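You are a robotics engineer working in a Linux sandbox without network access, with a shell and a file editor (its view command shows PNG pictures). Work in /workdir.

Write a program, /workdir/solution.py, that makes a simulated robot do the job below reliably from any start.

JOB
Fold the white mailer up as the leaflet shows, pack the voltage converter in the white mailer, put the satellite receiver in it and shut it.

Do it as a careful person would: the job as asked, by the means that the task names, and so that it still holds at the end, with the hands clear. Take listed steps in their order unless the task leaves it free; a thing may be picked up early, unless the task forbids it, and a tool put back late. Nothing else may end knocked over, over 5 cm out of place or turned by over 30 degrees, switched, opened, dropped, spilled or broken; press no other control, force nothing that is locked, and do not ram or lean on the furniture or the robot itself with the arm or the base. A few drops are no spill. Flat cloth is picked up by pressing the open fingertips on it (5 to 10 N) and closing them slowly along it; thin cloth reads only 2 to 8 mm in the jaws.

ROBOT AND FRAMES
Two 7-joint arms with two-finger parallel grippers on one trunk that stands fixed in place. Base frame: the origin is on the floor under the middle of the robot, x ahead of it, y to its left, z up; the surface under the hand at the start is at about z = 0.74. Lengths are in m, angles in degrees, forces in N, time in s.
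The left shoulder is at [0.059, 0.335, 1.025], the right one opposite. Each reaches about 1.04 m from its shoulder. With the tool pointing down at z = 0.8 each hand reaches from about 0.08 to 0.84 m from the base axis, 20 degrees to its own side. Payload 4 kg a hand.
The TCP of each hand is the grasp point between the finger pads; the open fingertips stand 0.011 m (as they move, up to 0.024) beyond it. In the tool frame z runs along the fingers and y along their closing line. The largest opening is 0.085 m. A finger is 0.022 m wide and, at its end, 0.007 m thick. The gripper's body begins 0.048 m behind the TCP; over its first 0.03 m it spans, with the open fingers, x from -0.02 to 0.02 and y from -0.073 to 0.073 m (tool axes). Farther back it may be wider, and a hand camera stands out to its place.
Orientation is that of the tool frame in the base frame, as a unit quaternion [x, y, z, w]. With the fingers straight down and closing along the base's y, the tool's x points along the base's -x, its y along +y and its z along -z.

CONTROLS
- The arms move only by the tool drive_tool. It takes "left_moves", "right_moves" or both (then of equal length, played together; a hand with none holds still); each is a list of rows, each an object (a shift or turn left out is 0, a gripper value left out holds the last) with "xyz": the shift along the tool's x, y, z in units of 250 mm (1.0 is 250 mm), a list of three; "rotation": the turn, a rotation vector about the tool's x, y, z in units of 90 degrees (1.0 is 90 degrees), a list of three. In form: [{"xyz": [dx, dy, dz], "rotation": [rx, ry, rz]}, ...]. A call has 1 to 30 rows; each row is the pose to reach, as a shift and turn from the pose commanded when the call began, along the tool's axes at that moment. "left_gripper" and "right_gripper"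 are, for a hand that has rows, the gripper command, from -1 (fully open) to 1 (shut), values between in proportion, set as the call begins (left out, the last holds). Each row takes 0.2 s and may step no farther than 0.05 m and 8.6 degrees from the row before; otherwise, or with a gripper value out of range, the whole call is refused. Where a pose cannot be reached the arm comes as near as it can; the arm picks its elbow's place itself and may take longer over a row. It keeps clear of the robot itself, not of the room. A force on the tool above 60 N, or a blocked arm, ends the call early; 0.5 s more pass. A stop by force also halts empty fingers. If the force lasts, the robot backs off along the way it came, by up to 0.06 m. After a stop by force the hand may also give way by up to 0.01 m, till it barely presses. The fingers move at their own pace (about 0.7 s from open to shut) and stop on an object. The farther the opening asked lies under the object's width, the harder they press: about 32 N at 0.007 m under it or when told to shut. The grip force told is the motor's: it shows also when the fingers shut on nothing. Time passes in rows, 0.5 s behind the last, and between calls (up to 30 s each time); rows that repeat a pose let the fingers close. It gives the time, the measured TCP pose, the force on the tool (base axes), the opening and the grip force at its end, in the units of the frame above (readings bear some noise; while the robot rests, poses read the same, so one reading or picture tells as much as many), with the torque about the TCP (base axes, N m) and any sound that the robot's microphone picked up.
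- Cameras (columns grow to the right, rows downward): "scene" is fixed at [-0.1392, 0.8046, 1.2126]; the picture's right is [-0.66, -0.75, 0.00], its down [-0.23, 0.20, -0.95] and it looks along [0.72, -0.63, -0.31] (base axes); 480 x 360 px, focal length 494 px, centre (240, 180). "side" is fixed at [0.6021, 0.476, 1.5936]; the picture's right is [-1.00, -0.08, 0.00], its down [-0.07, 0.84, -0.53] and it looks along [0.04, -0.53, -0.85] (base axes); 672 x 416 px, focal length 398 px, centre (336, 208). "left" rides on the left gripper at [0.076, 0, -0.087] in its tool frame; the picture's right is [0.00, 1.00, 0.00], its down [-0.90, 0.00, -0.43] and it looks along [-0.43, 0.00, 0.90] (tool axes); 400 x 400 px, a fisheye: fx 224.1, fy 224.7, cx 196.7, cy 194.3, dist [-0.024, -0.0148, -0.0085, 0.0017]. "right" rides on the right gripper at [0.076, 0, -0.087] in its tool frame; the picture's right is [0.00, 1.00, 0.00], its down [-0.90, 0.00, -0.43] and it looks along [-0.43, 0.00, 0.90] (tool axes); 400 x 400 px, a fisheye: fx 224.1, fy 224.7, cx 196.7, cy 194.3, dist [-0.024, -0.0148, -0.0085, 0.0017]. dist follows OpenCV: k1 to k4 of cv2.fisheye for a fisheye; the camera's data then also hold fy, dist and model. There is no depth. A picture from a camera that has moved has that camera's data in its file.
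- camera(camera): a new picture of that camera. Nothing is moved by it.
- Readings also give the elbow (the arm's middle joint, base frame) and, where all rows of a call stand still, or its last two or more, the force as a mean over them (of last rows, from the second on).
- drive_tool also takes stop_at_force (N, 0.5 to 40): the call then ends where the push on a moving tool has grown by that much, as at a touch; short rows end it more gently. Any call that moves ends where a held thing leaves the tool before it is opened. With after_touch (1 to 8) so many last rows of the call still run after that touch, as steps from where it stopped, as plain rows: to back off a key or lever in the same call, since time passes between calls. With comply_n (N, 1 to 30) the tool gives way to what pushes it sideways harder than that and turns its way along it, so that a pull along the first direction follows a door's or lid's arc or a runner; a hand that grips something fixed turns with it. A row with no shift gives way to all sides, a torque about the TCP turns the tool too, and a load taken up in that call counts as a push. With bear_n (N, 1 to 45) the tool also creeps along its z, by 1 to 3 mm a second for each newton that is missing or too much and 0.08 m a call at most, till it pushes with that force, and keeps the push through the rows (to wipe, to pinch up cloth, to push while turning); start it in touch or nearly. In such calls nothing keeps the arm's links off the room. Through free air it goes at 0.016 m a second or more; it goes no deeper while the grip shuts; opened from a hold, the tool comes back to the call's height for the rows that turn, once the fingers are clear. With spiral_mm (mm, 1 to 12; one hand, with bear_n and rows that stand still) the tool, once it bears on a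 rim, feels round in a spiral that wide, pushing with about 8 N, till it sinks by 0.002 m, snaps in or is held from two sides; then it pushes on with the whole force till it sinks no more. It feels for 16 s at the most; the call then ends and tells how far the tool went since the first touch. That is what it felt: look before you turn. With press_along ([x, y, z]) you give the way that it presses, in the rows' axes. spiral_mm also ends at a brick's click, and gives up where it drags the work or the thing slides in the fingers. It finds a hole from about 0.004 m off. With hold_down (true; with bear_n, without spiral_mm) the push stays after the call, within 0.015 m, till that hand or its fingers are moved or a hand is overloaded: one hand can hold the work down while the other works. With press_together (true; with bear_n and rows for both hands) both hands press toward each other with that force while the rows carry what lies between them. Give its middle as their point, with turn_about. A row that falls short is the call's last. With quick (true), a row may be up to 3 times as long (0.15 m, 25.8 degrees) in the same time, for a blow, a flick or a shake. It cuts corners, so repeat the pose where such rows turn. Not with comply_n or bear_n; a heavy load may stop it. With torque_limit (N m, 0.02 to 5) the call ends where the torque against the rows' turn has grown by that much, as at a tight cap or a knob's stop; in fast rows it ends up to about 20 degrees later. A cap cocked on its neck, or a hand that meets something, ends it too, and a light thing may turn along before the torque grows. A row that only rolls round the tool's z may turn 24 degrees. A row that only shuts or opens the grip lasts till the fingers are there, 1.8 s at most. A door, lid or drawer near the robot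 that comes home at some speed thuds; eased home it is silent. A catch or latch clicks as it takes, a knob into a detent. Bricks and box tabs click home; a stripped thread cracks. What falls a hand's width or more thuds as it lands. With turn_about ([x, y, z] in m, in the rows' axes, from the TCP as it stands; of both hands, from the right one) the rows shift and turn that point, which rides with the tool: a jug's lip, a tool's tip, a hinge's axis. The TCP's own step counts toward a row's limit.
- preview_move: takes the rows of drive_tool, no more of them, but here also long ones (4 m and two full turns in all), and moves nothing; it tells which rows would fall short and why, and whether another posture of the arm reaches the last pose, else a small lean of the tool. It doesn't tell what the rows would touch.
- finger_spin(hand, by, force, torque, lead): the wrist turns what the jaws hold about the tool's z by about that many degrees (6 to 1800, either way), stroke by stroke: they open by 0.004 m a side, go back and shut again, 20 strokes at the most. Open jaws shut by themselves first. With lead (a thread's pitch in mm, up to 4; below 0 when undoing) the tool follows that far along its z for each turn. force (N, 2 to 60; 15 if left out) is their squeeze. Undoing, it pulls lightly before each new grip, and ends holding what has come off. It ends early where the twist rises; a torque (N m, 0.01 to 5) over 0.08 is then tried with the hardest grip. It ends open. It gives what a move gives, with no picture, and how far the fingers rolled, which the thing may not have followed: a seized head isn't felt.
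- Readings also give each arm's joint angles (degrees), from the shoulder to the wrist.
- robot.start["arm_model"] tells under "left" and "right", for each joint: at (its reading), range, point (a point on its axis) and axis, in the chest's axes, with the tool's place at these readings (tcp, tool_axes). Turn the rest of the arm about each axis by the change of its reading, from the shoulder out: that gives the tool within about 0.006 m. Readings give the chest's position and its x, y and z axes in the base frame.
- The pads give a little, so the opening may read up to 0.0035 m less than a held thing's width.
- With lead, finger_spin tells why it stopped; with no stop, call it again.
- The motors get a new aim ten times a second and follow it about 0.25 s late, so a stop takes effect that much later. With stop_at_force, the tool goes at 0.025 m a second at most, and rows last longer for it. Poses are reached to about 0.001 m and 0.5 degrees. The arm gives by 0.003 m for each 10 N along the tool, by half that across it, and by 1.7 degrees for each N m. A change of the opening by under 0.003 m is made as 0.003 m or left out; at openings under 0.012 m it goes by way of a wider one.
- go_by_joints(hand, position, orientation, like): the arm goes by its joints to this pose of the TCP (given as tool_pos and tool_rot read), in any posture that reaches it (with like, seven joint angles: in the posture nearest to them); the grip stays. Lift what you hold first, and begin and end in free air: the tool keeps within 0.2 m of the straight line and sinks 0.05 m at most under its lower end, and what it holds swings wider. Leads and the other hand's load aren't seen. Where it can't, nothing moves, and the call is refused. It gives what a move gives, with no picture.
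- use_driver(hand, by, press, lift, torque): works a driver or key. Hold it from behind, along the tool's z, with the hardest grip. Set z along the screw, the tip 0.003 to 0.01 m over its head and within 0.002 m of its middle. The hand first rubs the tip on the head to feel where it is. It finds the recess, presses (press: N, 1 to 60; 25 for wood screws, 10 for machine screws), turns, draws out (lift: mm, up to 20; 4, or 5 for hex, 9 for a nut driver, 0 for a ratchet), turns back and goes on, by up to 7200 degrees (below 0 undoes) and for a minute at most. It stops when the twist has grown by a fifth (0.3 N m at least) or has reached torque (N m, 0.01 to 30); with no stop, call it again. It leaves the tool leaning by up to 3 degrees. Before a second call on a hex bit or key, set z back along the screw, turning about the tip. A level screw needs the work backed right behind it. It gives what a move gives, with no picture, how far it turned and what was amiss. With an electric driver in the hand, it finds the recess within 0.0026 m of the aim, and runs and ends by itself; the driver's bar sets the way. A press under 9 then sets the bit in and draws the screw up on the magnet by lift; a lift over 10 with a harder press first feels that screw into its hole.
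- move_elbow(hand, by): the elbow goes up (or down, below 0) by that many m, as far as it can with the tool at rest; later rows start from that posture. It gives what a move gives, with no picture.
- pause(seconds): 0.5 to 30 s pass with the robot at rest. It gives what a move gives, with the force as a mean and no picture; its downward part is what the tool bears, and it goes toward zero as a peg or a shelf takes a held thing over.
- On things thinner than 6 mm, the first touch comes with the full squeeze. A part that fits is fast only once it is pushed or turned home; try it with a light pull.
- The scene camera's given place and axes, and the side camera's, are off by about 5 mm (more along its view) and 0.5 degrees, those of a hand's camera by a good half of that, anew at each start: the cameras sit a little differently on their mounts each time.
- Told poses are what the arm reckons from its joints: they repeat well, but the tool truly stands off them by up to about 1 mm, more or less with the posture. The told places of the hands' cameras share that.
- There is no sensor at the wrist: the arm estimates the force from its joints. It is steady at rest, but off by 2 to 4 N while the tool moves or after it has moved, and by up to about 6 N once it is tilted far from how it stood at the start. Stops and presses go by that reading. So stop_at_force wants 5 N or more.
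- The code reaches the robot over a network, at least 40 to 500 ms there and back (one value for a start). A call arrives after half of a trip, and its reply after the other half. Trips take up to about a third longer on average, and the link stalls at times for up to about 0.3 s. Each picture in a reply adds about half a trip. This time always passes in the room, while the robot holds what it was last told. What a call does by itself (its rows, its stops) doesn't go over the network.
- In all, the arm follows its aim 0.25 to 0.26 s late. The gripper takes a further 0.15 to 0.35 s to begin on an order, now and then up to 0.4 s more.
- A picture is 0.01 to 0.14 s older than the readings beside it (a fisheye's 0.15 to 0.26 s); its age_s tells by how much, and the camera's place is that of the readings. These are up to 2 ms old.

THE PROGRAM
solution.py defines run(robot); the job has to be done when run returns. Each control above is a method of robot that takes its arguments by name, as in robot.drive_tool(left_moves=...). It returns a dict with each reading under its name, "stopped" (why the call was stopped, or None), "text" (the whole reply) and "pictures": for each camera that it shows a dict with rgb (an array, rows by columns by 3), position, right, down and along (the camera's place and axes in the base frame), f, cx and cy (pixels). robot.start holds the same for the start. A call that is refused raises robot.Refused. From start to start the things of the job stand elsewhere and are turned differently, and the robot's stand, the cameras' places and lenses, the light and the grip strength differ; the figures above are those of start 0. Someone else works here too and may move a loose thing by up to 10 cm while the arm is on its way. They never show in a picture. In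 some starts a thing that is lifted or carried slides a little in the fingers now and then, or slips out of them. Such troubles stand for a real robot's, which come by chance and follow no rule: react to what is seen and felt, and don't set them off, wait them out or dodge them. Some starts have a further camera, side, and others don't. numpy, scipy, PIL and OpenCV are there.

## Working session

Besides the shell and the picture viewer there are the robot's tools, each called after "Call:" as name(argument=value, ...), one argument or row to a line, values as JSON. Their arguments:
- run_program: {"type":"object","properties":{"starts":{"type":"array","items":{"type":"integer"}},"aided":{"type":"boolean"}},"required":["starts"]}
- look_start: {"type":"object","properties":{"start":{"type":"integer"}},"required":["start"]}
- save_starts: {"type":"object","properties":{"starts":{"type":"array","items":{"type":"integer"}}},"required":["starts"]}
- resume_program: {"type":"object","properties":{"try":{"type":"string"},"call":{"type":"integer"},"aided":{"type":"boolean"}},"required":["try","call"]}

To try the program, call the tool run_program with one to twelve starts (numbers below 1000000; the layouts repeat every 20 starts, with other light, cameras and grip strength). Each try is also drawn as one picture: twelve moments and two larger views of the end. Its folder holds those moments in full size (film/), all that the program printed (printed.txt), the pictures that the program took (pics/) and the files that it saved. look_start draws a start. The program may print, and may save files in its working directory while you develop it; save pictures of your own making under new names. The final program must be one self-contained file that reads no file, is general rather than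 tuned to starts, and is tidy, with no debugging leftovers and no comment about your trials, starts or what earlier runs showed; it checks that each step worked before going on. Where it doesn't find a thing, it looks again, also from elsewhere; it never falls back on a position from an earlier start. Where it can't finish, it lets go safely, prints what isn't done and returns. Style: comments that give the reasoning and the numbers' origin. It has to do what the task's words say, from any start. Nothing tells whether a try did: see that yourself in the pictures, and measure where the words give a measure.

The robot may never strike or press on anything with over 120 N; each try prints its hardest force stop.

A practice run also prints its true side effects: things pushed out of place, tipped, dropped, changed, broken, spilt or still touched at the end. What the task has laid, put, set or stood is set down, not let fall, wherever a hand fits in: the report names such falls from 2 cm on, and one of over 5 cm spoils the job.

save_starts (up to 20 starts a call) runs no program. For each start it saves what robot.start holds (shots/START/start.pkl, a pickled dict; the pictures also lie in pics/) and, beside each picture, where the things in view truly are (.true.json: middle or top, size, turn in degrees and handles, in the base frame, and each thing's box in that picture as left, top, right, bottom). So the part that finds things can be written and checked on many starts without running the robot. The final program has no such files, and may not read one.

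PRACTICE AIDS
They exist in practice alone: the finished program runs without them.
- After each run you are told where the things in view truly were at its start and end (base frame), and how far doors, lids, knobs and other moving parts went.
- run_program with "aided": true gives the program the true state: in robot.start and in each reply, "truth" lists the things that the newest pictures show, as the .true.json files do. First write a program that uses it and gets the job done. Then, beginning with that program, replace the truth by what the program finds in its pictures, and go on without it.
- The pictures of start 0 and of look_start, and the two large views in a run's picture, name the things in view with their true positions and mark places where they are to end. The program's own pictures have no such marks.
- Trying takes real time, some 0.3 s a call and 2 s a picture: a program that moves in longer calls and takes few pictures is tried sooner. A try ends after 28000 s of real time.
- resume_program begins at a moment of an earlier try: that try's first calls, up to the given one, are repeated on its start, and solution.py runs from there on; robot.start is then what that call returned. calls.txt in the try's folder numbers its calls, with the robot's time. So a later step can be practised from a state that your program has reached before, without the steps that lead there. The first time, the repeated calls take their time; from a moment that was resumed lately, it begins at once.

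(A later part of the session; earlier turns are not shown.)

Call:
run_program(
  starts=[61,69,70,74,76,79,65,67,49,58],
  aided=true,
)

```text
start 61: the program ran to its end; ended at 650 s after 347 calls; force stops 0; side effects: none; picture: runs/087_start61/film.png
truly, at the start (base frame, m): white mailer middle [0.512, 0.056, 0.741], turned -76.0 degrees; voltage converter middle [0.773, -0.283, 0.761], turned 105.0 degrees; white mailer inside top [0.516, 0.057, 0.743], turned -76.0 degrees; satellite receiver middle [0.682, -0.307, 0.761], turned 105.0 degrees; white mailer left outer wall middle [0.483, 0.177, 0.741], turned to -0.0 degrees (shut 90.0, open 0.0); white mailer left back ear middle [0.566, 0.187, 0.741], turned to 0.0 degrees (shut 90.0, open 0.0); white mailer back wall middle [0.595, 0.077, 0.741], turned to -0.0 degrees (shut 90.0, open 0.0); white mailer left wall top middle [0.475, 0.21, 0.741], turned to 0.0 degrees (shut 90.0, open 0.0); white mailer left front ear middle [0.404, 0.147, 0.741], turned to -0.0 degrees (shut 90.0, open 0.0); white mailer left inner wall middle [0.467, 0.242, 0.741], turned to 0.0 degrees (shut 90.0, open 0.0); white mailer front wall middle [0.431, 0.036, 0.741], turned to 0.0 degrees (shut 90.0, open 0.0); white mailer left lid wing middle [0.65, 0.198, 0.741], turned to 0.0 degrees (shut 90.0, open 0.0); small work board middle [0.727, -0.295, 0.746], turned 105.0 degrees; white mailer lid middle [0.675, 0.096, 0.741], turned to -0.0 degrees (shut 90.0, open 0.0); white mailer right inner wall middle [0.558, -0.129, 0.741], turned to 0.0 degrees (shut 90.0, open 0.0); white mailer right back ear middle [0.62, -0.034, 0.741], turned to 0.0 degrees (shut 90.0, open 0.0)
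truly, at the end (base frame, m): white mailer middle [0.51, 0.022, 0.741], turned -90.0 degrees; voltage converter middle [0.512, 0.063, 0.752], turned -179.0 degrees; white mailer inside top [0.514, 0.022, 0.743], turned -90.0 degrees; satellite receiver middle [0.511, -0.003, 0.752], turned -179.0 degrees; white mailer left wall top middle [0.509, 0.112, 0.803], turned to 89.7 degrees (shut 90.0, open 0.0); white mailer right wall top middle [0.51, -0.068, 0.802], turned to 90.9 degrees (shut 90.0, open 0.0); white mailer lid middle [0.51, 0.022, 0.8], turned to 91.4 degrees (shut 90.0, open 0.0); white mailer left lid wing middle [0.51, 0.103, 0.778], turned to 92.6 degrees (shut 90.0, open 0.0); white mailer right lid wing middle [0.511, -0.059, 0.778], turned to 92.5 degrees (shut 90.0, open 0.0); white mailer left back ear middle [0.539, 0.113, 0.77], turned to 89.5 degrees (shut 90.0, open 0.0); white mailer right back ear middle [0.54, -0.068, 0.77], turned to 89.5 degrees (shut 90.0, open 0.0); white mailer left inner wall middle [0.509, 0.109, 0.773], turned to 89.6 degrees (shut 90.0, open 0.0); white mailer left outer wall middle [0.509, 0.116, 0.772], turned to 89.5 degrees (shut 90.0, open 0.0); white mailer right outer wall middle [0.51, -0.071, 0.772], turned to 89.6 degrees (shut 90.0, open 0.0); white mailer right inner wall middle [0.51, -0.064, 0.772], turned to 88.4 degrees (shut 90.0, open 0.0); white mailer left front ear middle [0.479, 0.112, 0.771], turned to 89.5 degrees (shut 90.0, open 0.0)
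truly, parts that move: white mailer left outer wall turns from 90 (shut) to 0 (open) degrees: -0 at the start, -0 to 90.4 on the way, 89.5 at the end; white mailer left back ear turns from 90 (shut) to 0 (open) degrees: 0 at the start, -1.2 to 169 on the way, 89.5 at the end; white mailer back wall turns from 90 (shut) to 0 (open) degrees: -0 at the start, -0 to 91.3 on the way, 91.1 at the end; white mailer left wall top turns from 90 (shut) to 0 (open) degrees: 0 at the start, -0.5 to 99.3 on the way, 89.7 at the end; white mailer left front ear turns from 90 (shut) to 0 (open) degrees: -0 at the start, -0 to 171.2 on the way, 89.5 at the end; white mailer left inner wall turns from 90 (shut) to 0 (open) degrees: 0 at the start, 0 to 109.6 on the way, 89.6 at the end; white mailer front wall turns from 90 (shut) to 0 (open) degrees: 0 at the start, 0 to 132.9 on the way, 89.3 at the end; white mailer left lid wing turns from 90 (shut) to 0 (open) degrees: 0 at the start, -0.6 to 172 on the way, 92.6 at the end

start 69: the program ran to its end; ended at 599 s after 335 calls; force stops 0; side effects: none; picture: runs/087_start69/film.png
truly, at the start (base frame, m): white mailer middle [0.614, 0.058, 0.741], turned -94.0 degrees; voltage converter middle [0.677, -0.231, 0.761], turned -120.0 degrees; white mailer inside top [0.618, 0.058, 0.743], turned -94.0 degrees; satellite receiver middle [0.758, -0.277, 0.761], turned -120.0 degrees; white mailer front wall middle [0.53, 0.064, 0.741], turned to 0.0 degrees (shut 90.0, open 0.0); white mailer left front ear middle [0.539, 0.177, 0.741], turned to -0.0 degrees (shut 90.0, open 0.0); white mailer left outer wall middle [0.622, 0.182, 0.741], turned to -0.0 degrees (shut 90.0, open 0.0); white mailer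 left wall top middle [0.625, 0.215, 0.741], turned to 0.0 degrees (shut 90.0, open 0.0); white mailer right front ear middle [0.523, -0.05, 0.741], turned to -0.0 degrees (shut 90.0, open 0.0); white mailer left inner wall middle [0.627, 0.249, 0.741], turned to 0.0 degrees (shut 90.0, open 0.0); small work board middle [0.718, -0.254, 0.746], turned -120.0 degrees; white mailer back wall middle [0.698, 0.052, 0.741], turned to -0.0 degrees (shut 90.0, open 0.0); white mailer left back ear middle [0.705, 0.166, 0.741], turned to 0.0 degrees (shut 90.0, open 0.0); white mailer right inner wall middle [0.601, -0.133, 0.741], turned to 0.0 degrees (shut 90.0, open 0.0); white mailer right outer wall middle [0.605, -0.066, 0.741], turned to -0.0 degrees (shut 90.0, open 0.0); white mailer right wall top middle [0.603, -0.1, 0.741], turned to 0.0 degrees (shut 90.0, open 0.0)
truly, at the end (base frame, m): white mailer middle [0.508, 0.02, 0.741], turned -90.0 degrees; voltage converter middle [0.515, 0.058, 0.752], turned 0.0 degrees; white mailer inside top [0.512, 0.02, 0.743], turned -90.0 degrees; satellite receiver middle [0.511, -0.006, 0.752], turned -2.0 degrees; white mailer right wall top middle [0.509, -0.07, 0.802], turned to 91.0 degrees (shut 90.0, open 0.0); white mailer left wall top middle [0.508, 0.11, 0.803], turned to 89.4 degrees (shut 90.0, open 0.0); white mailer lid middle [0.509, 0.02, 0.8], turned to 91.3 degrees (shut 90.0, open 0.0); white mailer right lid wing middle [0.51, -0.061, 0.778], turned to 92.4 degrees (shut 90.0, open 0.0); white mailer left lid wing middle [0.509, 0.101, 0.778], turned to 92.1 degrees (shut 90.0, open 0.0); white mailer right back ear middle [0.538, -0.07, 0.77], turned to 89.5 degrees (shut 90.0, open 0.0); white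 mailer left back ear middle [0.538, 0.11, 0.77], turned to 89.5 degrees (shut 90.0, open 0.0); white mailer right outer wall middle [0.509, -0.073, 0.772], turned to 89.6 degrees (shut 90.0, open 0.0); white mailer right inner wall middle [0.509, -0.066, 0.772], turned to 88.3 degrees (shut 90.0, open 0.0); white mailer left inner wall middle [0.508, 0.107, 0.773], turned to 90.0 degrees (shut 90.0, open 0.0); white mailer left outer wall middle [0.508, 0.114, 0.772], turned to 89.5 degrees (shut 90.0, open 0.0); white mailer right front ear middle [0.478, -0.07, 0.771], turned to 89.5 degrees (shut 90.0, open 0.0)
truly, parts that move: white mailer front wall turns from 90 (shut) to 0 (open) degrees: 0 at the start, 0 to 134.3 on the way, 89.2 at the end; white mailer left front ear turns from 90 (shut) to 0 (open) degrees: -0 at the start, -0.3 to 168.6 on the way, 89.5 at the end; white mailer left outer wall turns from 90 (shut) to 0 (open) degrees: -0 at the start, -0 to 90.4 on the way, 89.5 at the end; white mailer left wall top turns from 90 (shut) to 0 (open) degrees: 0 at the start, -0.4 to 99.3 on the way, 89.4 at the end; white mailer right front ear turns from 90 (shut) to 0 (open) degrees: -0 at the start, -0.3 to 170.3 on the way, 89.5 at the end; white mailer left inner wall turns from 90 (shut) to 0 (open) degrees: 0 at the start, 0 to 108.7 on the way, 90 at the end; white mailer back wall turns from 90 (shut) to 0 (open) degrees: -0 at the start, -0 to 91.3 on the way, 91.2 at the end; white mailer left back ear turns from 90 (shut) to 0 (open) degrees: 0 at the start, -1.3 to 168.7 on the way, 89.5 at the end

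start 70: the program ran to its end; ended at 586 s after 318 calls; force stops 0; side effects: none; picture: runs/087_start70/film.png
truly, at the start (base frame, m): white mailer middle [0.423, 0.143, 0.741], turned -97.0 degrees; voltage converter middle [0.467, -0.343, 0.761], turned 28.0 degrees; white mailer inside top [0.427, 0.143, 0.743], turned -97.0 degrees; satellite receiver middle [0.423, -0.26, 0.761], turned 28.0 degrees; white mailer back wall middle [0.507, 0.133, 0.741], turned to -0.0 degrees (shut 90.0, open 0.0); white mailer lid middle [0.589, 0.123, 0.741], turned to -0.0 degrees (shut 90.0, open 0.0); white mailer left back ear middle [0.519, 0.246, 0.741], turned to 0.0 degrees (shut 90.0, open 0.0); white mailer left lid wing middle [0.602, 0.227, 0.741], turned to 0.0 degrees (shut 90.0, open 0.0); white mailer right back ear middle [0.492, 0.02, 0.741], turned to 0.0 degrees (shut 90.0, open 0.0); white mailer right lid wing middle [0.577, 0.019, 0.741], turned to 0.0 degrees (shut 90.0, open 0.0); white mailer tuck flap middle [0.668, 0.114, 0.741], turned to -0.0 degrees (shut 90.0, open 0.0); white mailer left outer wall middle [0.438, 0.266, 0.741], turned to -0.0 degrees (shut 90.0, open 0.0); small work board middle [0.445, -0.301, 0.746], turned 28.0 degrees; white mailer right outer wall middle [0.408, 0.02, 0.741], turned to -0.0 degrees (shut 90.0, open 0.0); white mailer left wall top middle [0.442, 0.3, 0.741], turned to 0.0 degrees (shut 90.0, open 0.0); white mailer front wall middle [0.339, 0.153, 0.741], turned to 0.0 degrees (shut 90.0, open 0.0)
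truly, at the end (base frame, m): white mailer middle [0.457, 0.021, 0.741], turned -90.0 degrees; voltage converter middle [0.463, 0.059, 0.752], turned 180.0 degrees; white mailer inside top [0.461, 0.021, 0.743], turned -90.0 degrees; satellite receiver middle [0.462, -0.006, 0.752], turned 180.0 degrees; white mailer left wall top middle [0.457, 0.111, 0.803], turned to 90.3 degrees (shut 90.0, open 0.0); white mailer right wall top middle [0.457, -0.069, 0.802], turned to 91.0 degrees (shut 90.0, open 0.0); white mailer lid middle [0.457, 0.021, 0.8], turned to 91.3 degrees (shut 90.0, open 0.0); white mailer left lid wing middle [0.458, 0.102, 0.778], turned to 91.9 degrees (shut 90.0, open 0.0); white mailer right lid wing middle [0.458, -0.06, 0.778], turned to 92.1 degrees (shut 90.0, open 0.0); white mailer left back ear middle [0.486, 0.111, 0.77], turned to 89.5 degrees (shut 90.0, open 0.0); white mailer right back ear middle [0.487, -0.069, 0.77], turned to 89.5 degrees (shut 90.0, open 0.0); white mailer left outer wall middle [0.457, 0.114, 0.772], turned to 89.5 degrees (shut 90.0, open 0.0); white mailer left inner wall middle [0.457, 0.107, 0.772], turned to 89.0 degrees (shut 90.0, open 0.0); white mailer right outer wall middle [0.457, -0.073, 0.772], turned to 89.6 degrees (shut 90.0, open 0.0); white mailer right inner wall middle [0.457, -0.066, 0.772], turned to 88.4 degrees (shut 90.0, open 0.0); white mailer left front ear middle [0.426, 0.111, 0.771], turned to 89.5 degrees (shut 90.0, open 0.0)
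truly, parts that move: white mailer back wall turns from 90 (shut) to 0 (open) degrees: -0 at the start, -0 to 94 on the way, 91.2 at the end; white mailer lid turns from 90 (shut) to 0 (open) degrees: -0 at the start, -5.3 to 91.3 on the way, 91.3 at the end; white mailer left back ear turns from 90 (shut) to 0 (open) degrees: 0 at the start, -1.8 to 166 on the way, 89.5 at the end; white mailer left lid wing turns from 90 (shut) to 0 (open) degrees: 0 at the start, -0.1 to 172 on the way, 91.9 at the end; white mailer right back ear turns from 90 (shut) to 0 (open) degrees: 0 at the start, -1.2 to 169.2 on the way, 89.5 at the end; white mailer right lid wing turns from 90 (shut) to 0 (open) degrees: 0 at the start, 0 to 172 on the way, 92.1 at the end; white mailer tuck flap turns from 90 (shut) to 0 (open) degrees: -0 at the start, -0 to 119.4 on the way, 88.3 at the end; white mailer left outer wall turns from 90 (shut) to 0 (open) degrees: -0 at the start, -0 to 90.4 on the way, 89.5 at the end

start 74: the program ran to its end; ended at 612 s after 330 calls; force stops 0; side effects: none; picture: runs/087_start74/film.png
truly, at the start (base frame, m): white mailer middle [0.352, 0.044, 0.741], turned -126.0 degrees; voltage converter middle [0.429, -0.382, 0.761], turned 1.0 degrees; white mailer inside top [0.355, 0.042, 0.743], turned -126.0 degrees; satellite receiver middle [0.427, -0.288, 0.761], turned 1.0 degrees; small work board middle [0.428, -0.335, 0.746], turned 1.0 degrees; white mailer left lid wing middle [0.549, 0.029, 0.741], turned to 0.0 degrees (shut 90.0, open 0.0); white mailer left back ear middle [0.486, 0.087, 0.741], turned to 0.0 degrees (shut 90.0, open 0.0); mailer leaflet middle [0.78, 0.049, 0.873], turned -90.0 degrees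; white mailer lid middle [0.487, -0.055, 0.741], turned to -0.0 degrees (shut 90.0, open 0.0); white mailer back wall middle [0.42, -0.006, 0.741], turned to -0.0 degrees (shut 90.0, open 0.0); white mailer tuck flap middle [0.551, -0.102, 0.741], turned to -0.0 degrees (shut 90.0, open 0.0); white mailer left outer wall middle [0.425, 0.144, 0.741], turned to -0.0 degrees (shut 90.0, open 0.0); white mailer left wall top middle [0.445, 0.172, 0.741], turned to 0.0 degrees (shut 90.0, open 0.0); white mailer left inner wall middle [0.465, 0.198, 0.741], turned to 0.0 degrees (shut 90.0, open 0.0); white mailer right lid wing middle [0.425, -0.139, 0.741], turned to 0.0 degrees (shut 90.0, open 0.0); white mailer right back ear middle [0.352, -0.097, 0.741], turned to 0.0 degrees (shut 90.0, open 0.0)
truly, at the end (base frame, m): white mailer middle [0.455, 0.02, 0.741], turned -90.0 degrees; voltage converter middle [0.459, 0.058, 0.752], turned 180.0 degrees; white mailer inside top [0.459, 0.02, 0.743], turned -90.0 degrees; satellite receiver middle [0.459, -0.007, 0.752], turned 179.0 degrees; white mailer left wall top middle [0.455, 0.11, 0.803], turned to 89.6 degrees (shut 90.0, open 0.0); white mailer right wall top middle [0.455, -0.07, 0.802], turned to 90.7 degrees (shut 90.0, open 0.0); white mailer lid middle [0.456, 0.02, 0.8], turned to 91.3 degrees (shut 90.0, open 0.0); white mailer left lid wing middle [0.456, 0.102, 0.778], turned to 91.1 degrees (shut 90.0, open 0.0); white mailer right lid wing middle [0.456, -0.061, 0.778], turned to 92.0 degrees (shut 90.0, open 0.0); white mailer left back ear middle [0.485, 0.11, 0.77], turned to 89.5 degrees (shut 90.0, open 0.0); white mailer right back ear middle [0.485, -0.07, 0.77], turned to 89.5 degrees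 (shut 90.0, open 0.0); white mailer left inner wall middle [0.455, 0.106, 0.773], turned to 89.7 degrees (shut 90.0, open 0.0); white mailer left outer wall middle [0.455, 0.114, 0.772], turned to 89.5 degrees (shut 90.0, open 0.0); white mailer right outer wall middle [0.455, -0.074, 0.772], turned to 89.5 degrees (shut 90.0, open 0.0); white mailer right inner wall middle [0.455, -0.066, 0.772], turned to 88.6 degrees (shut 90.0, open 0.0); white mailer left front ear middle [0.425, 0.11, 0.771], turned to 89.5 degrees (shut 90.0, open 0.0)
truly, parts that move: white mailer left lid wing turns from 90 (shut) to 0 (open) degrees: 0 at the start, 0 to 171.5 on the way, 91.1 at the end; white mailer left back ear turns from 90 (shut) to 0 (open) degrees: 0 at the start, -2.1 to 167.9 on the way, 89.5 at the end; white mailer lid turns from 90 (shut) to 0 (open) degrees: -0 at the start, -6.5 to 91.3 on the way, 91.3 at the end; white mailer back wall turns from 90 (shut) to 0 (open) degrees: -0 at the start, -0 to 95.3 on the way, 91.2 at the end; white mailer tuck flap turns from 90 (shut) to 0 (open) degrees: -0 at the start, -0 to 120.1 on the way, 88.3 at the end; white mailer left outer wall turns from 90 (shut) to 0 (open) degrees: -0 at the start, -0 to 90.4 on the way, 89.5 at the end; white mailer left wall top turns from 90 (shut) to 0 (open) degrees: 0 at the start, -0.5 to 99.3 on the way, 89.6 at the end; white mailer left inner wall turns from 90 (shut) to 0 (open) degrees: 0 at the start, 0 to 109.2 on the way, 89.7 at the end

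start 76: the program ran to its end; ended at 695 s after 348 calls; force stops 0; side effects: none; picture: runs/087_start76/film.png
truly, at the start (base frame, m): white mailer middle [0.529, 0.061, 0.741], turned -129.0 degrees; voltage converter middle [0.687, -0.228, 0.761], turned -106.0 degrees; white mailer inside top [0.532, 0.059, 0.743], turned -129.0 degrees; satellite receiver middle [0.777, -0.253, 0.761], turned -106.0 degrees; white mailer left front ear middle [0.536, 0.202, 0.741], turned to -0.0 degrees (shut 90.0, open 0.0); white mailer front wall middle [0.464, 0.114, 0.741], turned to 0.0 degrees (shut 90.0, open 0.0); white mailer left outer wall middle [0.607, 0.158, 0.741], turned to -0.0 degrees (shut 90.0, open 0.0); white mailer left wall top middle [0.628, 0.184, 0.741], turned to 0.0 degrees (shut 90.0, open 0.0); white mailer left inner wall middle [0.649, 0.21, 0.741], turned to 0.0 degrees (shut 90.0, open 0.0); white mailer left back ear middle [0.665, 0.098, 0.741], turned to 0.0 degrees (shut 90.0, open 0.0); white mailer back wall middle [0.595, 0.008, 0.741], turned to -0.0 degrees (shut 90.0, open 0.0); white mailer right front ear middle [0.393, 0.025, 0.741], turned to -0.0 degrees (shut 90.0, open 0.0); white mailer right outer wall middle [0.452, -0.035, 0.741], turned to -0.0 degrees (shut 90.0, open 0.0); white mailer right lid wing middle [0.595, -0.125, 0.741], turned to 0.0 degrees (shut 90.0, open 0.0); small work board middle [0.732, -0.241, 0.746], turned -106.0 degrees; white mailer right back ear middle [0.523, -0.079, 0.741], turned to 0.0 degrees (shut 90.0, open 0.0)
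truly, at the end (base frame, m): white mailer middle [0.506, 0.021, 0.741], turned -90.0 degrees; voltage converter middle [0.508, 0.064, 0.752], turned 0.0 degrees; white mailer inside top [0.51, 0.021, 0.743], turned -90.0 degrees; satellite receiver middle [0.505, 0.003, 0.752], turned 0.0 degrees; white mailer left wall top middle [0.506, 0.111, 0.803], turned to 88.1 degrees (shut 90.0, open 0.0); white mailer right wall top middle [0.505, -0.069, 0.802], turned to 92.1 degrees (shut 90.0, open 0.0); white mailer lid middle [0.506, 0.021, 0.8], turned to 91.4 degrees (shut 90.0, open 0.0); white mailer left lid wing middle [0.507, 0.102, 0.778], turned to 93.0 degrees (shut 90.0, open 0.0); white mailer right lid wing middle [0.507, -0.06, 0.778], turned to 92.4 degrees (shut 90.0, open 0.0); white mailer left back ear middle [0.536, 0.111, 0.77], turned to 89.5 degrees (shut 90.0, open 0.0); white mailer right back ear middle [0.535, -0.069, 0.77], turned to 89.5 degrees (shut 90.0, open 0.0); white mailer left inner wall middle [0.506, 0.107, 0.773], turned to 91.2 degrees (shut 90.0, open 0.0); white mailer left outer wall middle [0.506, 0.114, 0.772], turned to 89.5 degrees (shut 90.0, open 0.0); white mailer right outer wall middle [0.505, -0.073, 0.772], turned to 89.6 degrees (shut 90.0, open 0.0); white mailer right inner wall middle [0.505, -0.066, 0.772], turned to 87.2 degrees (shut 90.0, open 0.0); white mailer left front ear middle [0.475, 0.111, 0.771], turned to 89.5 degrees (shut 90.0, open 0.0)
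truly, parts that move: white mailer left front ear turns from 90 (shut) to 0 (open) degrees: -0 at the start, -0 to 171.5 on the way, 89.5 at the end; white mailer front wall turns from 90 (shut) to 0 (open) degrees: 0 at the start, 0 to 133.5 on the way, 89.3 at the end; white mailer left outer wall turns from 90 (shut) to 0 (open) degrees: -0 at the start, -0.1 to 90.5 on the way, 89.5 at the end; white mailer left wall top turns from 90 (shut) to 0 (open) degrees: 0 at the start, -0.5 to 94.1 on the way, 88.1 at the end; white mailer left inner wall turns from 90 (shut) to 0 (open) degrees: 0 at the start, 0 to 128 on the way, 91.2 at the end; white mailer left back ear turns from 90 (shut) to 0 (open) degrees: 0 at the start, -1.4 to 167.5 on the way, 89.5 at the end; white mailer back wall turns from 90 (shut) to 0 (open) degrees: -0 at the start, -0 to 91.3 on the way, 91.2 at the end; white mailer right front ear turns from 90 (shut) to 0 (open) degrees: -0 at the start, -0 to 170.9 on the way, 89.5 at the end

start 79: the program ran to its end; ended at 721 s after 324 calls; force stops 0; side effects: none; picture: runs/087_start79/film.png
truly, at the start (base frame, m): white mailer middle [0.469, -0.018, 0.741], turned -119.0 degrees; voltage converter middle [0.63, -0.291, 0.761], turned -149.0 degrees; white mailer inside top [0.473, -0.02, 0.743], turned -119.0 degrees; satellite receiver middle [0.678, -0.371, 0.761], turned -149.0 degrees; white mailer front wall middle [0.396, 0.023, 0.741], turned to 0.0 degrees (shut 90.0, open 0.0); white mailer right inner wall middle [0.376, -0.184, 0.741], turned to 0.0 degrees (shut 90.0, open 0.0); white mailer right front ear middle [0.341, -0.076, 0.741], turned to -0.0 degrees (shut 90.0, open 0.0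); white mailer right wall top middle [0.392, -0.155, 0.741], turned to 0.0 degrees (shut 90.0, open 0.0); white mailer left front ear middle [0.452, 0.122, 0.741], turned to -0.0 degrees (shut 90.0, open 0.0); white mailer right back ear middle [0.486, -0.157, 0.741], turned to 0.0 degrees (shut 90.0, open 0.0); white mailer right outer wall middle [0.409, -0.126, 0.741], turned to -0.0 degrees (shut 90.0, open 0.0); white mailer right lid wing middle [0.565, -0.191, 0.741], turned to 0.0 degrees (shut 90.0, open 0.0); white mailer left outer wall middle [0.53, 0.091, 0.741], turned to -0.0 degrees (shut 90.0, open 0.0); small work board middle [0.654, -0.331, 0.746], turned -149.0 degrees; white mailer back wall middle [0.543, -0.059, 0.741], turned to -0.0 degrees (shut 90.0, open 0.0); white mailer left wall top middle [0.546, 0.12, 0.741], turned to 0.0 degrees (shut 90.0, open 0.0)
truly, at the end (base frame, m): white mailer middle [0.457, 0.02, 0.741], turned -90.0 degrees; voltage converter middle [0.463, 0.061, 0.752], turned 0.0 degrees; white mailer inside top [0.461, 0.02, 0.743], turned -90.0 degrees; satellite receiver middle [0.459, -0.002, 0.752], turned 0.0 degrees; white mailer left wall top middle [0.457, 0.111, 0.803], turned to 89.9 degrees (shut 90.0, open 0.0); white mailer right wall top middle [0.457, -0.07, 0.803], turned to 90.3 degrees (shut 90.0, open 0.0); white mailer lid middle [0.457, 0.02, 0.8], turned to 91.3 degrees (shut 90.0, open 0.0); white mailer left lid wing middle [0.458, 0.101, 0.778], turned to 92.9 degrees (shut 90.0, open 0.0); white mailer right lid wing middle [0.458, -0.061, 0.778], turned to 92.9 degrees (shut 90.0, open 0.0); white mailer left back ear middle [0.486, 0.111, 0.77], turned to 89.5 degrees (shut 90.0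, open 0.0); white mailer right back ear middle [0.487, -0.07, 0.77], turned to 89.5 degrees (shut 90.0, open 0.0); white mailer left inner wall middle [0.457, 0.107, 0.773], turned to 89.4 degrees (shut 90.0, open 0.0); white mailer left outer wall middle [0.457, 0.114, 0.772], turned to 89.5 degrees (shut 90.0, open 0.0); white mailer right outer wall middle [0.457, -0.073, 0.772], turned to 89.6 degrees (shut 90.0, open 0.0); white mailer right inner wall middle [0.457, -0.066, 0.772], turned to 89.0 degrees (shut 90.0, open 0.0); white mailer left front ear middle [0.426, 0.11, 0.771], turned to 89.5 degrees (shut 90.0, open 0.0)
truly, parts that move: white mailer front wall turns from 90 (shut) to 0 (open) degrees: 0 at the start, 0 to 134.2 on the way, 89.2 at the end; white mailer right inner wall turns from 90 (shut) to 0 (open) degrees: 0 at the start, 0 to 111.1 on the way, 89 at the end; white mailer right front ear turns from 90 (shut) to 0 (open) degrees: -0 at the start, -0.4 to 170.7 on the way, 89.5 at the end; white mailer right wall top turns from 90 (shut) to 0 (open) degrees: 0 at the start, 0 to 94.1 on the way, 90.3 at the end; white mailer left front ear turns from 90 (shut) to 0 (open) degrees: -0 at the start, -0.4 to 171.7 on the way, 89.5 at the end; white mailer right back ear turns from 90 (shut) to 0 (open) degrees: 0 at the start, -1.1 to 168.6 on the way, 89.5 at the end; white mailer right outer wall turns from 90 (shut) to 0 (open) degrees: -0 at the start, -0 to 101.7 on the way, 89.6 at the end; white mailer right lid wing turns from 90 (shut) to 0 (open) degrees: 0 at the start, 0 to 172 on the way, 92.9 at the end

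start 65: the program ran to its end; ended at 761 s after 353 calls; force stops 0; side effects: none; picture: runs/087_start65/film.png
truly, at the start (base frame, m): white mailer middle [0.464, 0.137, 0.741], turned -36.0 degrees; voltage converter middle [0.644, -0.366, 0.761], turned -16.0 degrees; white mailer inside top [0.467, 0.14, 0.743], turned -36.0 degrees; satellite receiver middle [0.67, -0.276, 0.761], turned -16.0 degrees; small work board middle [0.657, -0.321, 0.746], turned -16.0 degrees; white mailer left outer wall middle [0.364, 0.21, 0.741], turned to -0.0 degrees (shut 90.0, open 0.0); white mailer left back ear middle [0.422, 0.271, 0.741], turned to 0.0 degrees (shut 90.0, open 0.0); white mailer left wall top middle [0.337, 0.23, 0.741], turned to -0.0 degrees (shut 90.0, open 0.0); white mailer back wall middle [0.514, 0.205, 0.741], turned to -0.0 degrees (shut 90.0, open 0.0); white mailer left front ear middle [0.323, 0.137, 0.741], turned to -0.0 degrees (shut 90.0, open 0.0); white mailer front wall middle [0.414, 0.069, 0.741], turned to 0.0 degrees (shut 90.0, open 0.0); white mailer left inner wall middle [0.31, 0.25, 0.741], turned to 0.0 degrees (shut 90.0, open 0.0); white mailer right front ear middle [0.507, 0.002, 0.741], turned to -0.0 degrees (shut 90.0, open 0.0); white mailer left lid wing middle [0.479, 0.334, 0.741], turned to 0.0 degrees (shut 90.0, open 0.0); white mailer lid middle [0.563, 0.272, 0.741], turned to -0.0 degrees (shut 90.0, open 0.0); white mailer right outer wall middle [0.564, 0.063, 0.741], turned to -0.0 degrees (shut 90.0, open 0.0)
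truly, at the end (base frame, m): white mailer middle [0.459, 0.021, 0.741], turned -90.0 degrees; voltage converter middle [0.464, 0.062, 0.752], turned 0.0 degrees; white mailer inside top [0.463, 0.021, 0.743], turned -90.0 degrees; satellite receiver middle [0.461, -0.002, 0.752], turned -1.0 degrees; white mailer left wall top middle [0.459, 0.111, 0.803], turned to 89.4 degrees (shut 90.0, open 0.0); white mailer right wall top middle [0.459, -0.069, 0.802], turned to 91.1 degrees (shut 90.0, open 0.0); white mailer lid middle [0.459, 0.021, 0.8], turned to 91.3 degrees (shut 90.0, open 0.0); white mailer left lid wing middle [0.46, 0.102, 0.778], turned to 92.5 degrees (shut 90.0, open 0.0); white mailer right lid wing middle [0.46, -0.06, 0.778], turned to 92.8 degrees (shut 90.0, open 0.0); white mailer left back ear middle [0.489, 0.111, 0.77], turned to 89.5 degrees (shut 90.0, open 0.0); white mailer right back ear middle [0.489, -0.069, 0.77], turned to 89.5 degrees (shut 90.0, open 0.0); white mailer left inner wall middle [0.459, 0.107, 0.773], turned to 90.0 degrees (shut 90.0, open 0.0); white mailer left outer wall middle [0.459, 0.115, 0.772], turned to 89.5 degrees (shut 90.0, open 0.0); white mailer right outer wall middle [0.459, -0.072, 0.772], turned to 89.6 degrees (shut 90.0, open 0.0); white mailer right inner wall middle [0.459, -0.065, 0.772], turned to 88.2 degrees (shut 90.0, open 0.0); white mailer left front ear middle [0.428, 0.111, 0.771], turned to 89.5 degrees (shut 90.0, open 0.0)
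truly, parts that move: white mailer left outer wall turns from 90 (shut) to 0 (open) degrees: -0 at the start, -0 to 90.4 on the way, 89.5 at the end; white mailer left back ear turns from 90 (shut) to 0 (open) degrees: 0 at the start, -1.9 to 168.4 on the way, 89.5 at the end; white mailer left wall top turns from 90 (shut) to 0 (open) degrees: -0 at the start, -0.5 to 99.2 on the way, 89.4 at the end; white mailer back wall turns from 90 (shut) to 0 (open) degrees: -0 at the start, -0 to 94.5 on the way, 91.2 at the end; white mailer left front ear turns from 90 (shut) to 0 (open) degrees: -0 at the start, -0 to 171.1 on the way, 89.5 at the end; white mailer front wall turns from 90 (shut) to 0 (open) degrees: 0 at the start, 0 to 133.2 on the way, 89.2 at the end; white mailer left inner wall turns from 90 (shut) to 0 (open) degrees: 0 at the start, 0 to 109.8 on the way, 90 at the end; white mailer right front ear turns from 90 (shut) to 0 (open) degrees: -0 at the start, -0 to 169.5 on the way, 89.5 at the end

start 67: the program ran to its end; ended at 621 s after 321 calls; force stops 0; side effects: none; picture: runs/087_start67/film.png
truly, at the start (base frame, m): white mailer middle [0.466, 0.104, 0.741], turned -74.0 degrees; voltage converter middle [0.559, -0.351, 0.761], turned -30.0 degrees; white mailer inside top [0.469, 0.105, 0.743], turned -74.0 degrees; satellite receiver middle [0.605, -0.269, 0.761], turned -30.0 degrees; white mailer front wall middle [0.385, 0.08, 0.741], turned to 0.0 degrees (shut 90.0, open 0.0); white mailer back wall middle [0.547, 0.128, 0.741], turned to -0.0 degrees (shut 90.0, open 0.0); white mailer left outer wall middle [0.43, 0.223, 0.741], turned to -0.0 degrees (shut 90.0, open 0.0); white mailer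 left front ear middle [0.354, 0.189, 0.741], turned to -0.0 degrees (shut 90.0, open 0.0); white mailer right outer wall middle [0.501, -0.015, 0.741], turned to -0.0 degrees (shut 90.0, open 0.0); white mailer right front ear middle [0.418, -0.029, 0.741], turned to -0.0 degrees (shut 90.0, open 0.0); white mailer left back ear middle [0.513, 0.237, 0.741], turned to 0.0 degrees (shut 90.0, open 0.0); white mailer left wall top middle [0.421, 0.255, 0.741], turned to 0.0 degrees (shut 90.0, open 0.0); white mailer right back ear middle [0.578, 0.019, 0.741], turned to 0.0 degrees (shut 90.0, open 0.0); small work board middle [0.582, -0.31, 0.746], turned -30.0 degrees; white mailer right wall top middle [0.51, -0.047, 0.741], turned to 0.0 degrees (shut 90.0, open 0.0); white mailer lid middle [0.626, 0.152, 0.741], turned to -0.0 degrees (shut 90.0, open 0.0)
truly, at the end (base frame, m): white mailer middle [0.457, 0.021, 0.741], turned -90.0 degrees; voltage converter middle [0.463, 0.061, 0.752], turned 0.0 degrees; white mailer inside top [0.461, 0.021, 0.743], turned -90.0 degrees; satellite receiver middle [0.46, -0.001, 0.752], turned -1.0 degrees; white mailer left wall top middle [0.458, 0.111, 0.803], turned to 89.4 degrees (shut 90.0, open 0.0); white mailer right wall top middle [0.457, -0.069, 0.802], turned to 90.5 degrees (shut 90.0, open 0.0); white mailer lid middle [0.458, 0.021, 0.8], turned to 91.3 degrees (shut 90.0, open 0.0); white mailer left lid wing middle [0.459, 0.102, 0.778], turned to 91.9 degrees (shut 90.0, open 0.0); white mailer right lid wing middle [0.458, -0.06, 0.778], turned to 91.9 degrees (shut 90.0, open 0.0); white mailer left back ear middle [0.488, 0.111, 0.77], turned to 89.5 degrees (shut 90.0, open 0.0); white mailer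 right back ear middle [0.486, -0.069, 0.77], turned to 89.5 degrees (shut 90.0, open 0.0); white mailer left inner wall middle [0.458, 0.107, 0.773], turned to 90.0 degrees (shut 90.0, open 0.0); white mailer left outer wall middle [0.458, 0.115, 0.772], turned to 89.5 degrees (shut 90.0, open 0.0); white mailer right outer wall middle [0.457, -0.072, 0.772], turned to 89.5 degrees (shut 90.0, open 0.0); white mailer right inner wall middle [0.457, -0.065, 0.772], turned to 88.8 degrees (shut 90.0, open 0.0); white mailer left front ear middle [0.427, 0.111, 0.771], turned to 89.5 degrees (shut 90.0, open 0.0)
truly, parts that move: white mailer front wall turns from 90 (shut) to 0 (open) degrees: 0 at the start, 0 to 133.7 on the way, 89.2 at the end; white mailer back wall turns from 90 (shut) to 0 (open) degrees: -0 at the start, -0 to 94.9 on the way, 91.2 at the end; white mailer left outer wall turns from 90 (shut) to 0 (open) degrees: -0 at the start, -0 to 90.4 on the way, 89.5 at the end; white mailer left front ear turns from 90 (shut) to 0 (open) degrees: -0 at the start, -0 to 171 on the way, 89.5 at the end; white mailer right outer wall turns from 90 (shut) to 0 (open) degrees: -0 at the start, -0 to 92.9 on the way, 89.5 at the end; white mailer right front ear turns from 90 (shut) to 0 (open) degrees: -0 at the start, -0 to 169.8 on the way, 89.5 at the end; white mailer left back ear turns from 90 (shut) to 0 (open) degrees: 0 at the start, -2 to 168.8 on the way, 89.5 at the end; white mailer left wall top turns from 90 (shut) to 0 (open) degrees: 0 at the start, -0.5 to 99.1 on the way, 89.4 at the end

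start 49: the program ran to its end; ended at 625 s after 341 calls; force stops 0; side effects: none; picture: runs/087_start49/film.png
truly, at the start (base frame, m): white mailer middle [0.614, 0.058, 0.741], turned -94.0 degrees; voltage converter middle [0.677, -0.231, 0.761], turned -120.0 degrees; white mailer inside top [0.618, 0.057, 0.743], turned -94.0 degrees; satellite receiver middle [0.758, -0.278, 0.761], turned -120.0 degrees; white mailer left front ear middle [0.539, 0.177, 0.741], turned to -0.0 degrees (shut 90.0, open 0.0); white mailer left outer wall middle [0.623, 0.181, 0.741], turned to -0.0 degrees (shut 90.0, open 0.0); white mailer front wall middle [0.53, 0.063, 0.741], turned to 0.0 degrees (shut 90.0, open 0.0); white mailer left wall top middle [0.625, 0.215, 0.741], turned to 0.0 degrees (shut 90.0, open 0.0); white mailer left inner wall middle [0.627, 0.248, 0.741], turned to 0.0 degrees (shut 90.0, open 0.0); white mailer left back ear middle [0.705, 0.165, 0.741], turned to 0.0 degrees (shut 90.0, open 0.0); white mailer back wall middle [0.698, 0.052, 0.741], turned to -0.0 degrees (shut 90.0, open 0.0); white mailer right front ear middle [0.523, -0.05, 0.741], turned to -0.0 degrees (shut 90.0, open 0.0); white mailer right outer wall middle [0.605, -0.066, 0.741], turned to -0.0 degrees (shut 90.0, open 0.0); white mailer right inner wall middle [0.601, -0.133, 0.741], turned to 0.0 degrees (shut 90.0, open 0.0); white mailer right wall top middle [0.603, -0.1, 0.741], turned to 0.0 degrees (shut 90.0, open 0.0); white mailer left lid wing middle [0.789, 0.15, 0.741], turned to 0.0 degrees (shut 90.0, open 0.0)
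truly, at the end (base frame, m): white mailer middle [0.509, 0.02, 0.741], turned -89.0 degrees; voltage converter middle [0.513, 0.058, 0.752], turned 0.0 degrees; white mailer inside top [0.513, 0.02, 0.743], turned -89.0 degrees; white mailer left wall top middle [0.509, 0.111, 0.803], turned to 89.4 degrees (shut 90.0, open 0.0); white mailer right wall top middle [0.51, -0.07, 0.802], turned to 90.8 degrees (shut 90.0, open 0.0); white mailer lid middle [0.51, 0.02, 0.8], turned to 91.3 degrees (shut 90.0, open 0.0); white mailer left lid wing middle [0.51, 0.102, 0.778], turned to 92.0 degrees (shut 90.0, open 0.0); white mailer right lid wing middle [0.511, -0.061, 0.778], turned to 92.3 degrees (shut 90.0, open 0.0); white mailer left back ear middle [0.538, 0.111, 0.77], turned to 89.5 degrees (shut 90.0, open 0.0); white mailer right back ear middle [0.54, -0.069, 0.77], turned to 89.5 degrees (shut 90.0, open 0.0); white mailer left inner wall middle [0.509, 0.107, 0.773], turned to 89.9 degrees (shut 90.0, open 0.0); white mailer left outer wall middle [0.508, 0.114, 0.772], turned to 89.5 degrees (shut 90.0, open 0.0); white mailer right outer wall middle [0.51, -0.073, 0.772], turned to 89.6 degrees (shut 90.0, open 0.0); white mailer right inner wall middle [0.51, -0.066, 0.772], turned to 88.6 degrees (shut 90.0, open 0.0); white mailer left front ear middle [0.478, 0.11, 0.771], turned to 89.5 degrees (shut 90.0, open 0.0); white mailer right front ear middle [0.48, -0.07, 0.771], turned to 89.5 degrees (shut 90.0, open 0.0)
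truly, parts that move: white mailer left front ear turns from 90 (shut) to 0 (open) degrees: -0 at the start, -0 to 170 on the way, 89.5 at the end; white mailer left outer wall turns from 90 (shut) to 0 (open) degrees: -0 at the start, -0 to 90.4 on the way, 89.5 at the end; white mailer front wall turns from 90 (shut) to 0 (open) degrees: 0 at the start, 0 to 133.2 on the way, 89.2 at the end; white mailer left wall top turns from 90 (shut) to 0 (open) degrees: 0 at the start, -0.5 to 99.4 on the way, 89.4 at the end; white mailer left inner wall turns from 90 (shut) to 0 (open) degrees: 0 at the start, 0 to 105.9 on the way, 89.9 at the end; white mailer left back ear turns from 90 (shut) to 0 (open) degrees: 0 at the start, -1.5 to 167.7 on the way, 89.5 at the end; white mailer back wall turns from 90 (shut) to 0 (open) degrees: -0 at the start, -0 to 92.2 on the way, 91.2 at the end; white mailer right front ear turns from 90 (shut) to 0 (open) degrees: -0 at the start, -0 to 168.3 on the way, 89.5 at the end

start 58: the program ran to its end; ended at 717 s after 332 calls; force stops 0; side effects: none; picture: runs/087_start58/film.png
truly, at the start (base frame, m): white mailer middle [0.419, 0.081, 0.741], turned -125.0 degrees; voltage converter middle [0.373, -0.324, 0.761], turned 40.0 degrees; white mailer inside top [0.423, 0.078, 0.743], turned -125.0 degrees; satellite receiver middle [0.312, -0.253, 0.761], turned 40.0 degrees; small work board middle [0.343, -0.289, 0.746], turned 40.0 degrees; white mailer right lid wing middle [0.497, -0.101, 0.741], turned to 0.0 degrees (shut 90.0, open 0.0); white mailer left outer wall middle [0.49, 0.182, 0.741], turned to -0.0 degrees (shut 90.0, open 0.0); white mailer back wall middle [0.489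, 0.032, 0.741], turned to -0.0 degrees (shut 90.0, open 0.0); white mailer front wall middle [0.35, 0.129, 0.741], turned to 0.0 degrees (shut 90.0, open 0.0); white mailer left back ear middle [0.552, 0.126, 0.741], turned to 0.0 degrees (shut 90.0, open 0.0); white mailer left front ear middle [0.416, 0.221, 0.741], turned to -0.0 degrees (shut 90.0, open 0.0); white mailer left wall top middle [0.509, 0.21, 0.741], turned to 0.0 degrees (shut 90.0, open 0.0); white mailer right back ear middle [0.422, -0.06, 0.741], turned to 0.0 degrees (shut 90.0, open 0.0); white mailer left inner wall middle [0.528, 0.237, 0.741], turned to 0.0 degrees (shut 90.0, open 0.0); white mailer right outer wall middle [0.348, -0.021, 0.741], turned to -0.0 degrees (shut 90.0, open 0.0); white mailer lid middle [0.557, -0.015, 0.741], turned to -0.0 degrees (shut 90.0, open 0.0)
truly, at the end (base frame, m): white mailer middle [0.459, 0.022, 0.741], turned -89.0 degrees; voltage converter middle [0.463, 0.06, 0.752], turned -179.0 degrees; white mailer inside top [0.463, 0.022, 0.743], turned -89.0 degrees; satellite receiver middle [0.46, -0.004, 0.752], turned 180.0 degrees; white mailer right wall top middle [0.46, -0.069, 0.802], turned to 91.5 degrees (shut 90.0, open 0.0); white mailer left wall top middle [0.458, 0.112, 0.803], turned to 89.5 degrees (shut 90.0, open 0.0); white mailer lid middle [0.459, 0.022, 0.8], turned to 91.4 degrees (shut 90.0, open 0.0); white mailer right lid wing middle [0.461, -0.059, 0.778], turned to 92.7 degrees (shut 90.0, open 0.0); white mailer left lid wing middle [0.459, 0.103, 0.778], turned to 92.9 degrees (shut 90.0, open 0.0); white mailer right back ear middle [0.49, -0.068, 0.77], turned to 89.5 degrees (shut 90.0, open 0.0); white mailer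 left back ear middle [0.487, 0.112, 0.77], turned to 89.5 degrees (shut 90.0, open 0.0); white mailer right outer wall middle [0.46, -0.072, 0.772], turned to 89.6 degrees (shut 90.0, open 0.0); white mailer right inner wall middle [0.46, -0.065, 0.772], turned to 87.8 degrees (shut 90.0, open 0.0); white mailer left inner wall middle [0.458, 0.108, 0.773], turned to 89.8 degrees (shut 90.0, open 0.0); white mailer left outer wall middle [0.458, 0.115, 0.772], turned to 89.5 degrees (shut 90.0, open 0.0); white mailer right front ear middle [0.43, -0.069, 0.771], turned to 89.5 degrees (shut 90.0, open 0.0)
truly, parts that move: white mailer right lid wing turns from 90 (shut) to 0 (open) degrees: 0 at the start, 0 to 172 on the way, 92.7 at the end; white mailer left outer wall turns from 90 (shut) to 0 (open) degrees: -0 at the start, -0 to 90.4 on the way, 89.5 at the end; white mailer back wall turns from 90 (shut) to 0 (open) degrees: -0 at the start, -0 to 95.1 on the way, 91.2 at the end; white mailer front wall turns from 90 (shut) to 0 (open) degrees: 0 at the start, 0 to 134.4 on the way, 89.2 at the end; white mailer left back ear turns from 90 (shut) to 0 (open) degrees: 0 at the start, -2.4 to 167.9 on the way, 89.5 at the end; white mailer left front ear turns from 90 (shut) to 0 (open) degrees: -0 at the start, -0.3 to 171.5 on the way, 89.5 at the end; white mailer left wall top turns from 90 (shut) to 0 (open) degrees: 0 at the start, -0.5 to 99.5 on the way, 89.5 at the end; white mailer right back ear turns from 90 (shut) to 0 (open) degrees: 0 at the start, -1.1 to 168.2 on the way, 89.5 at the end
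```

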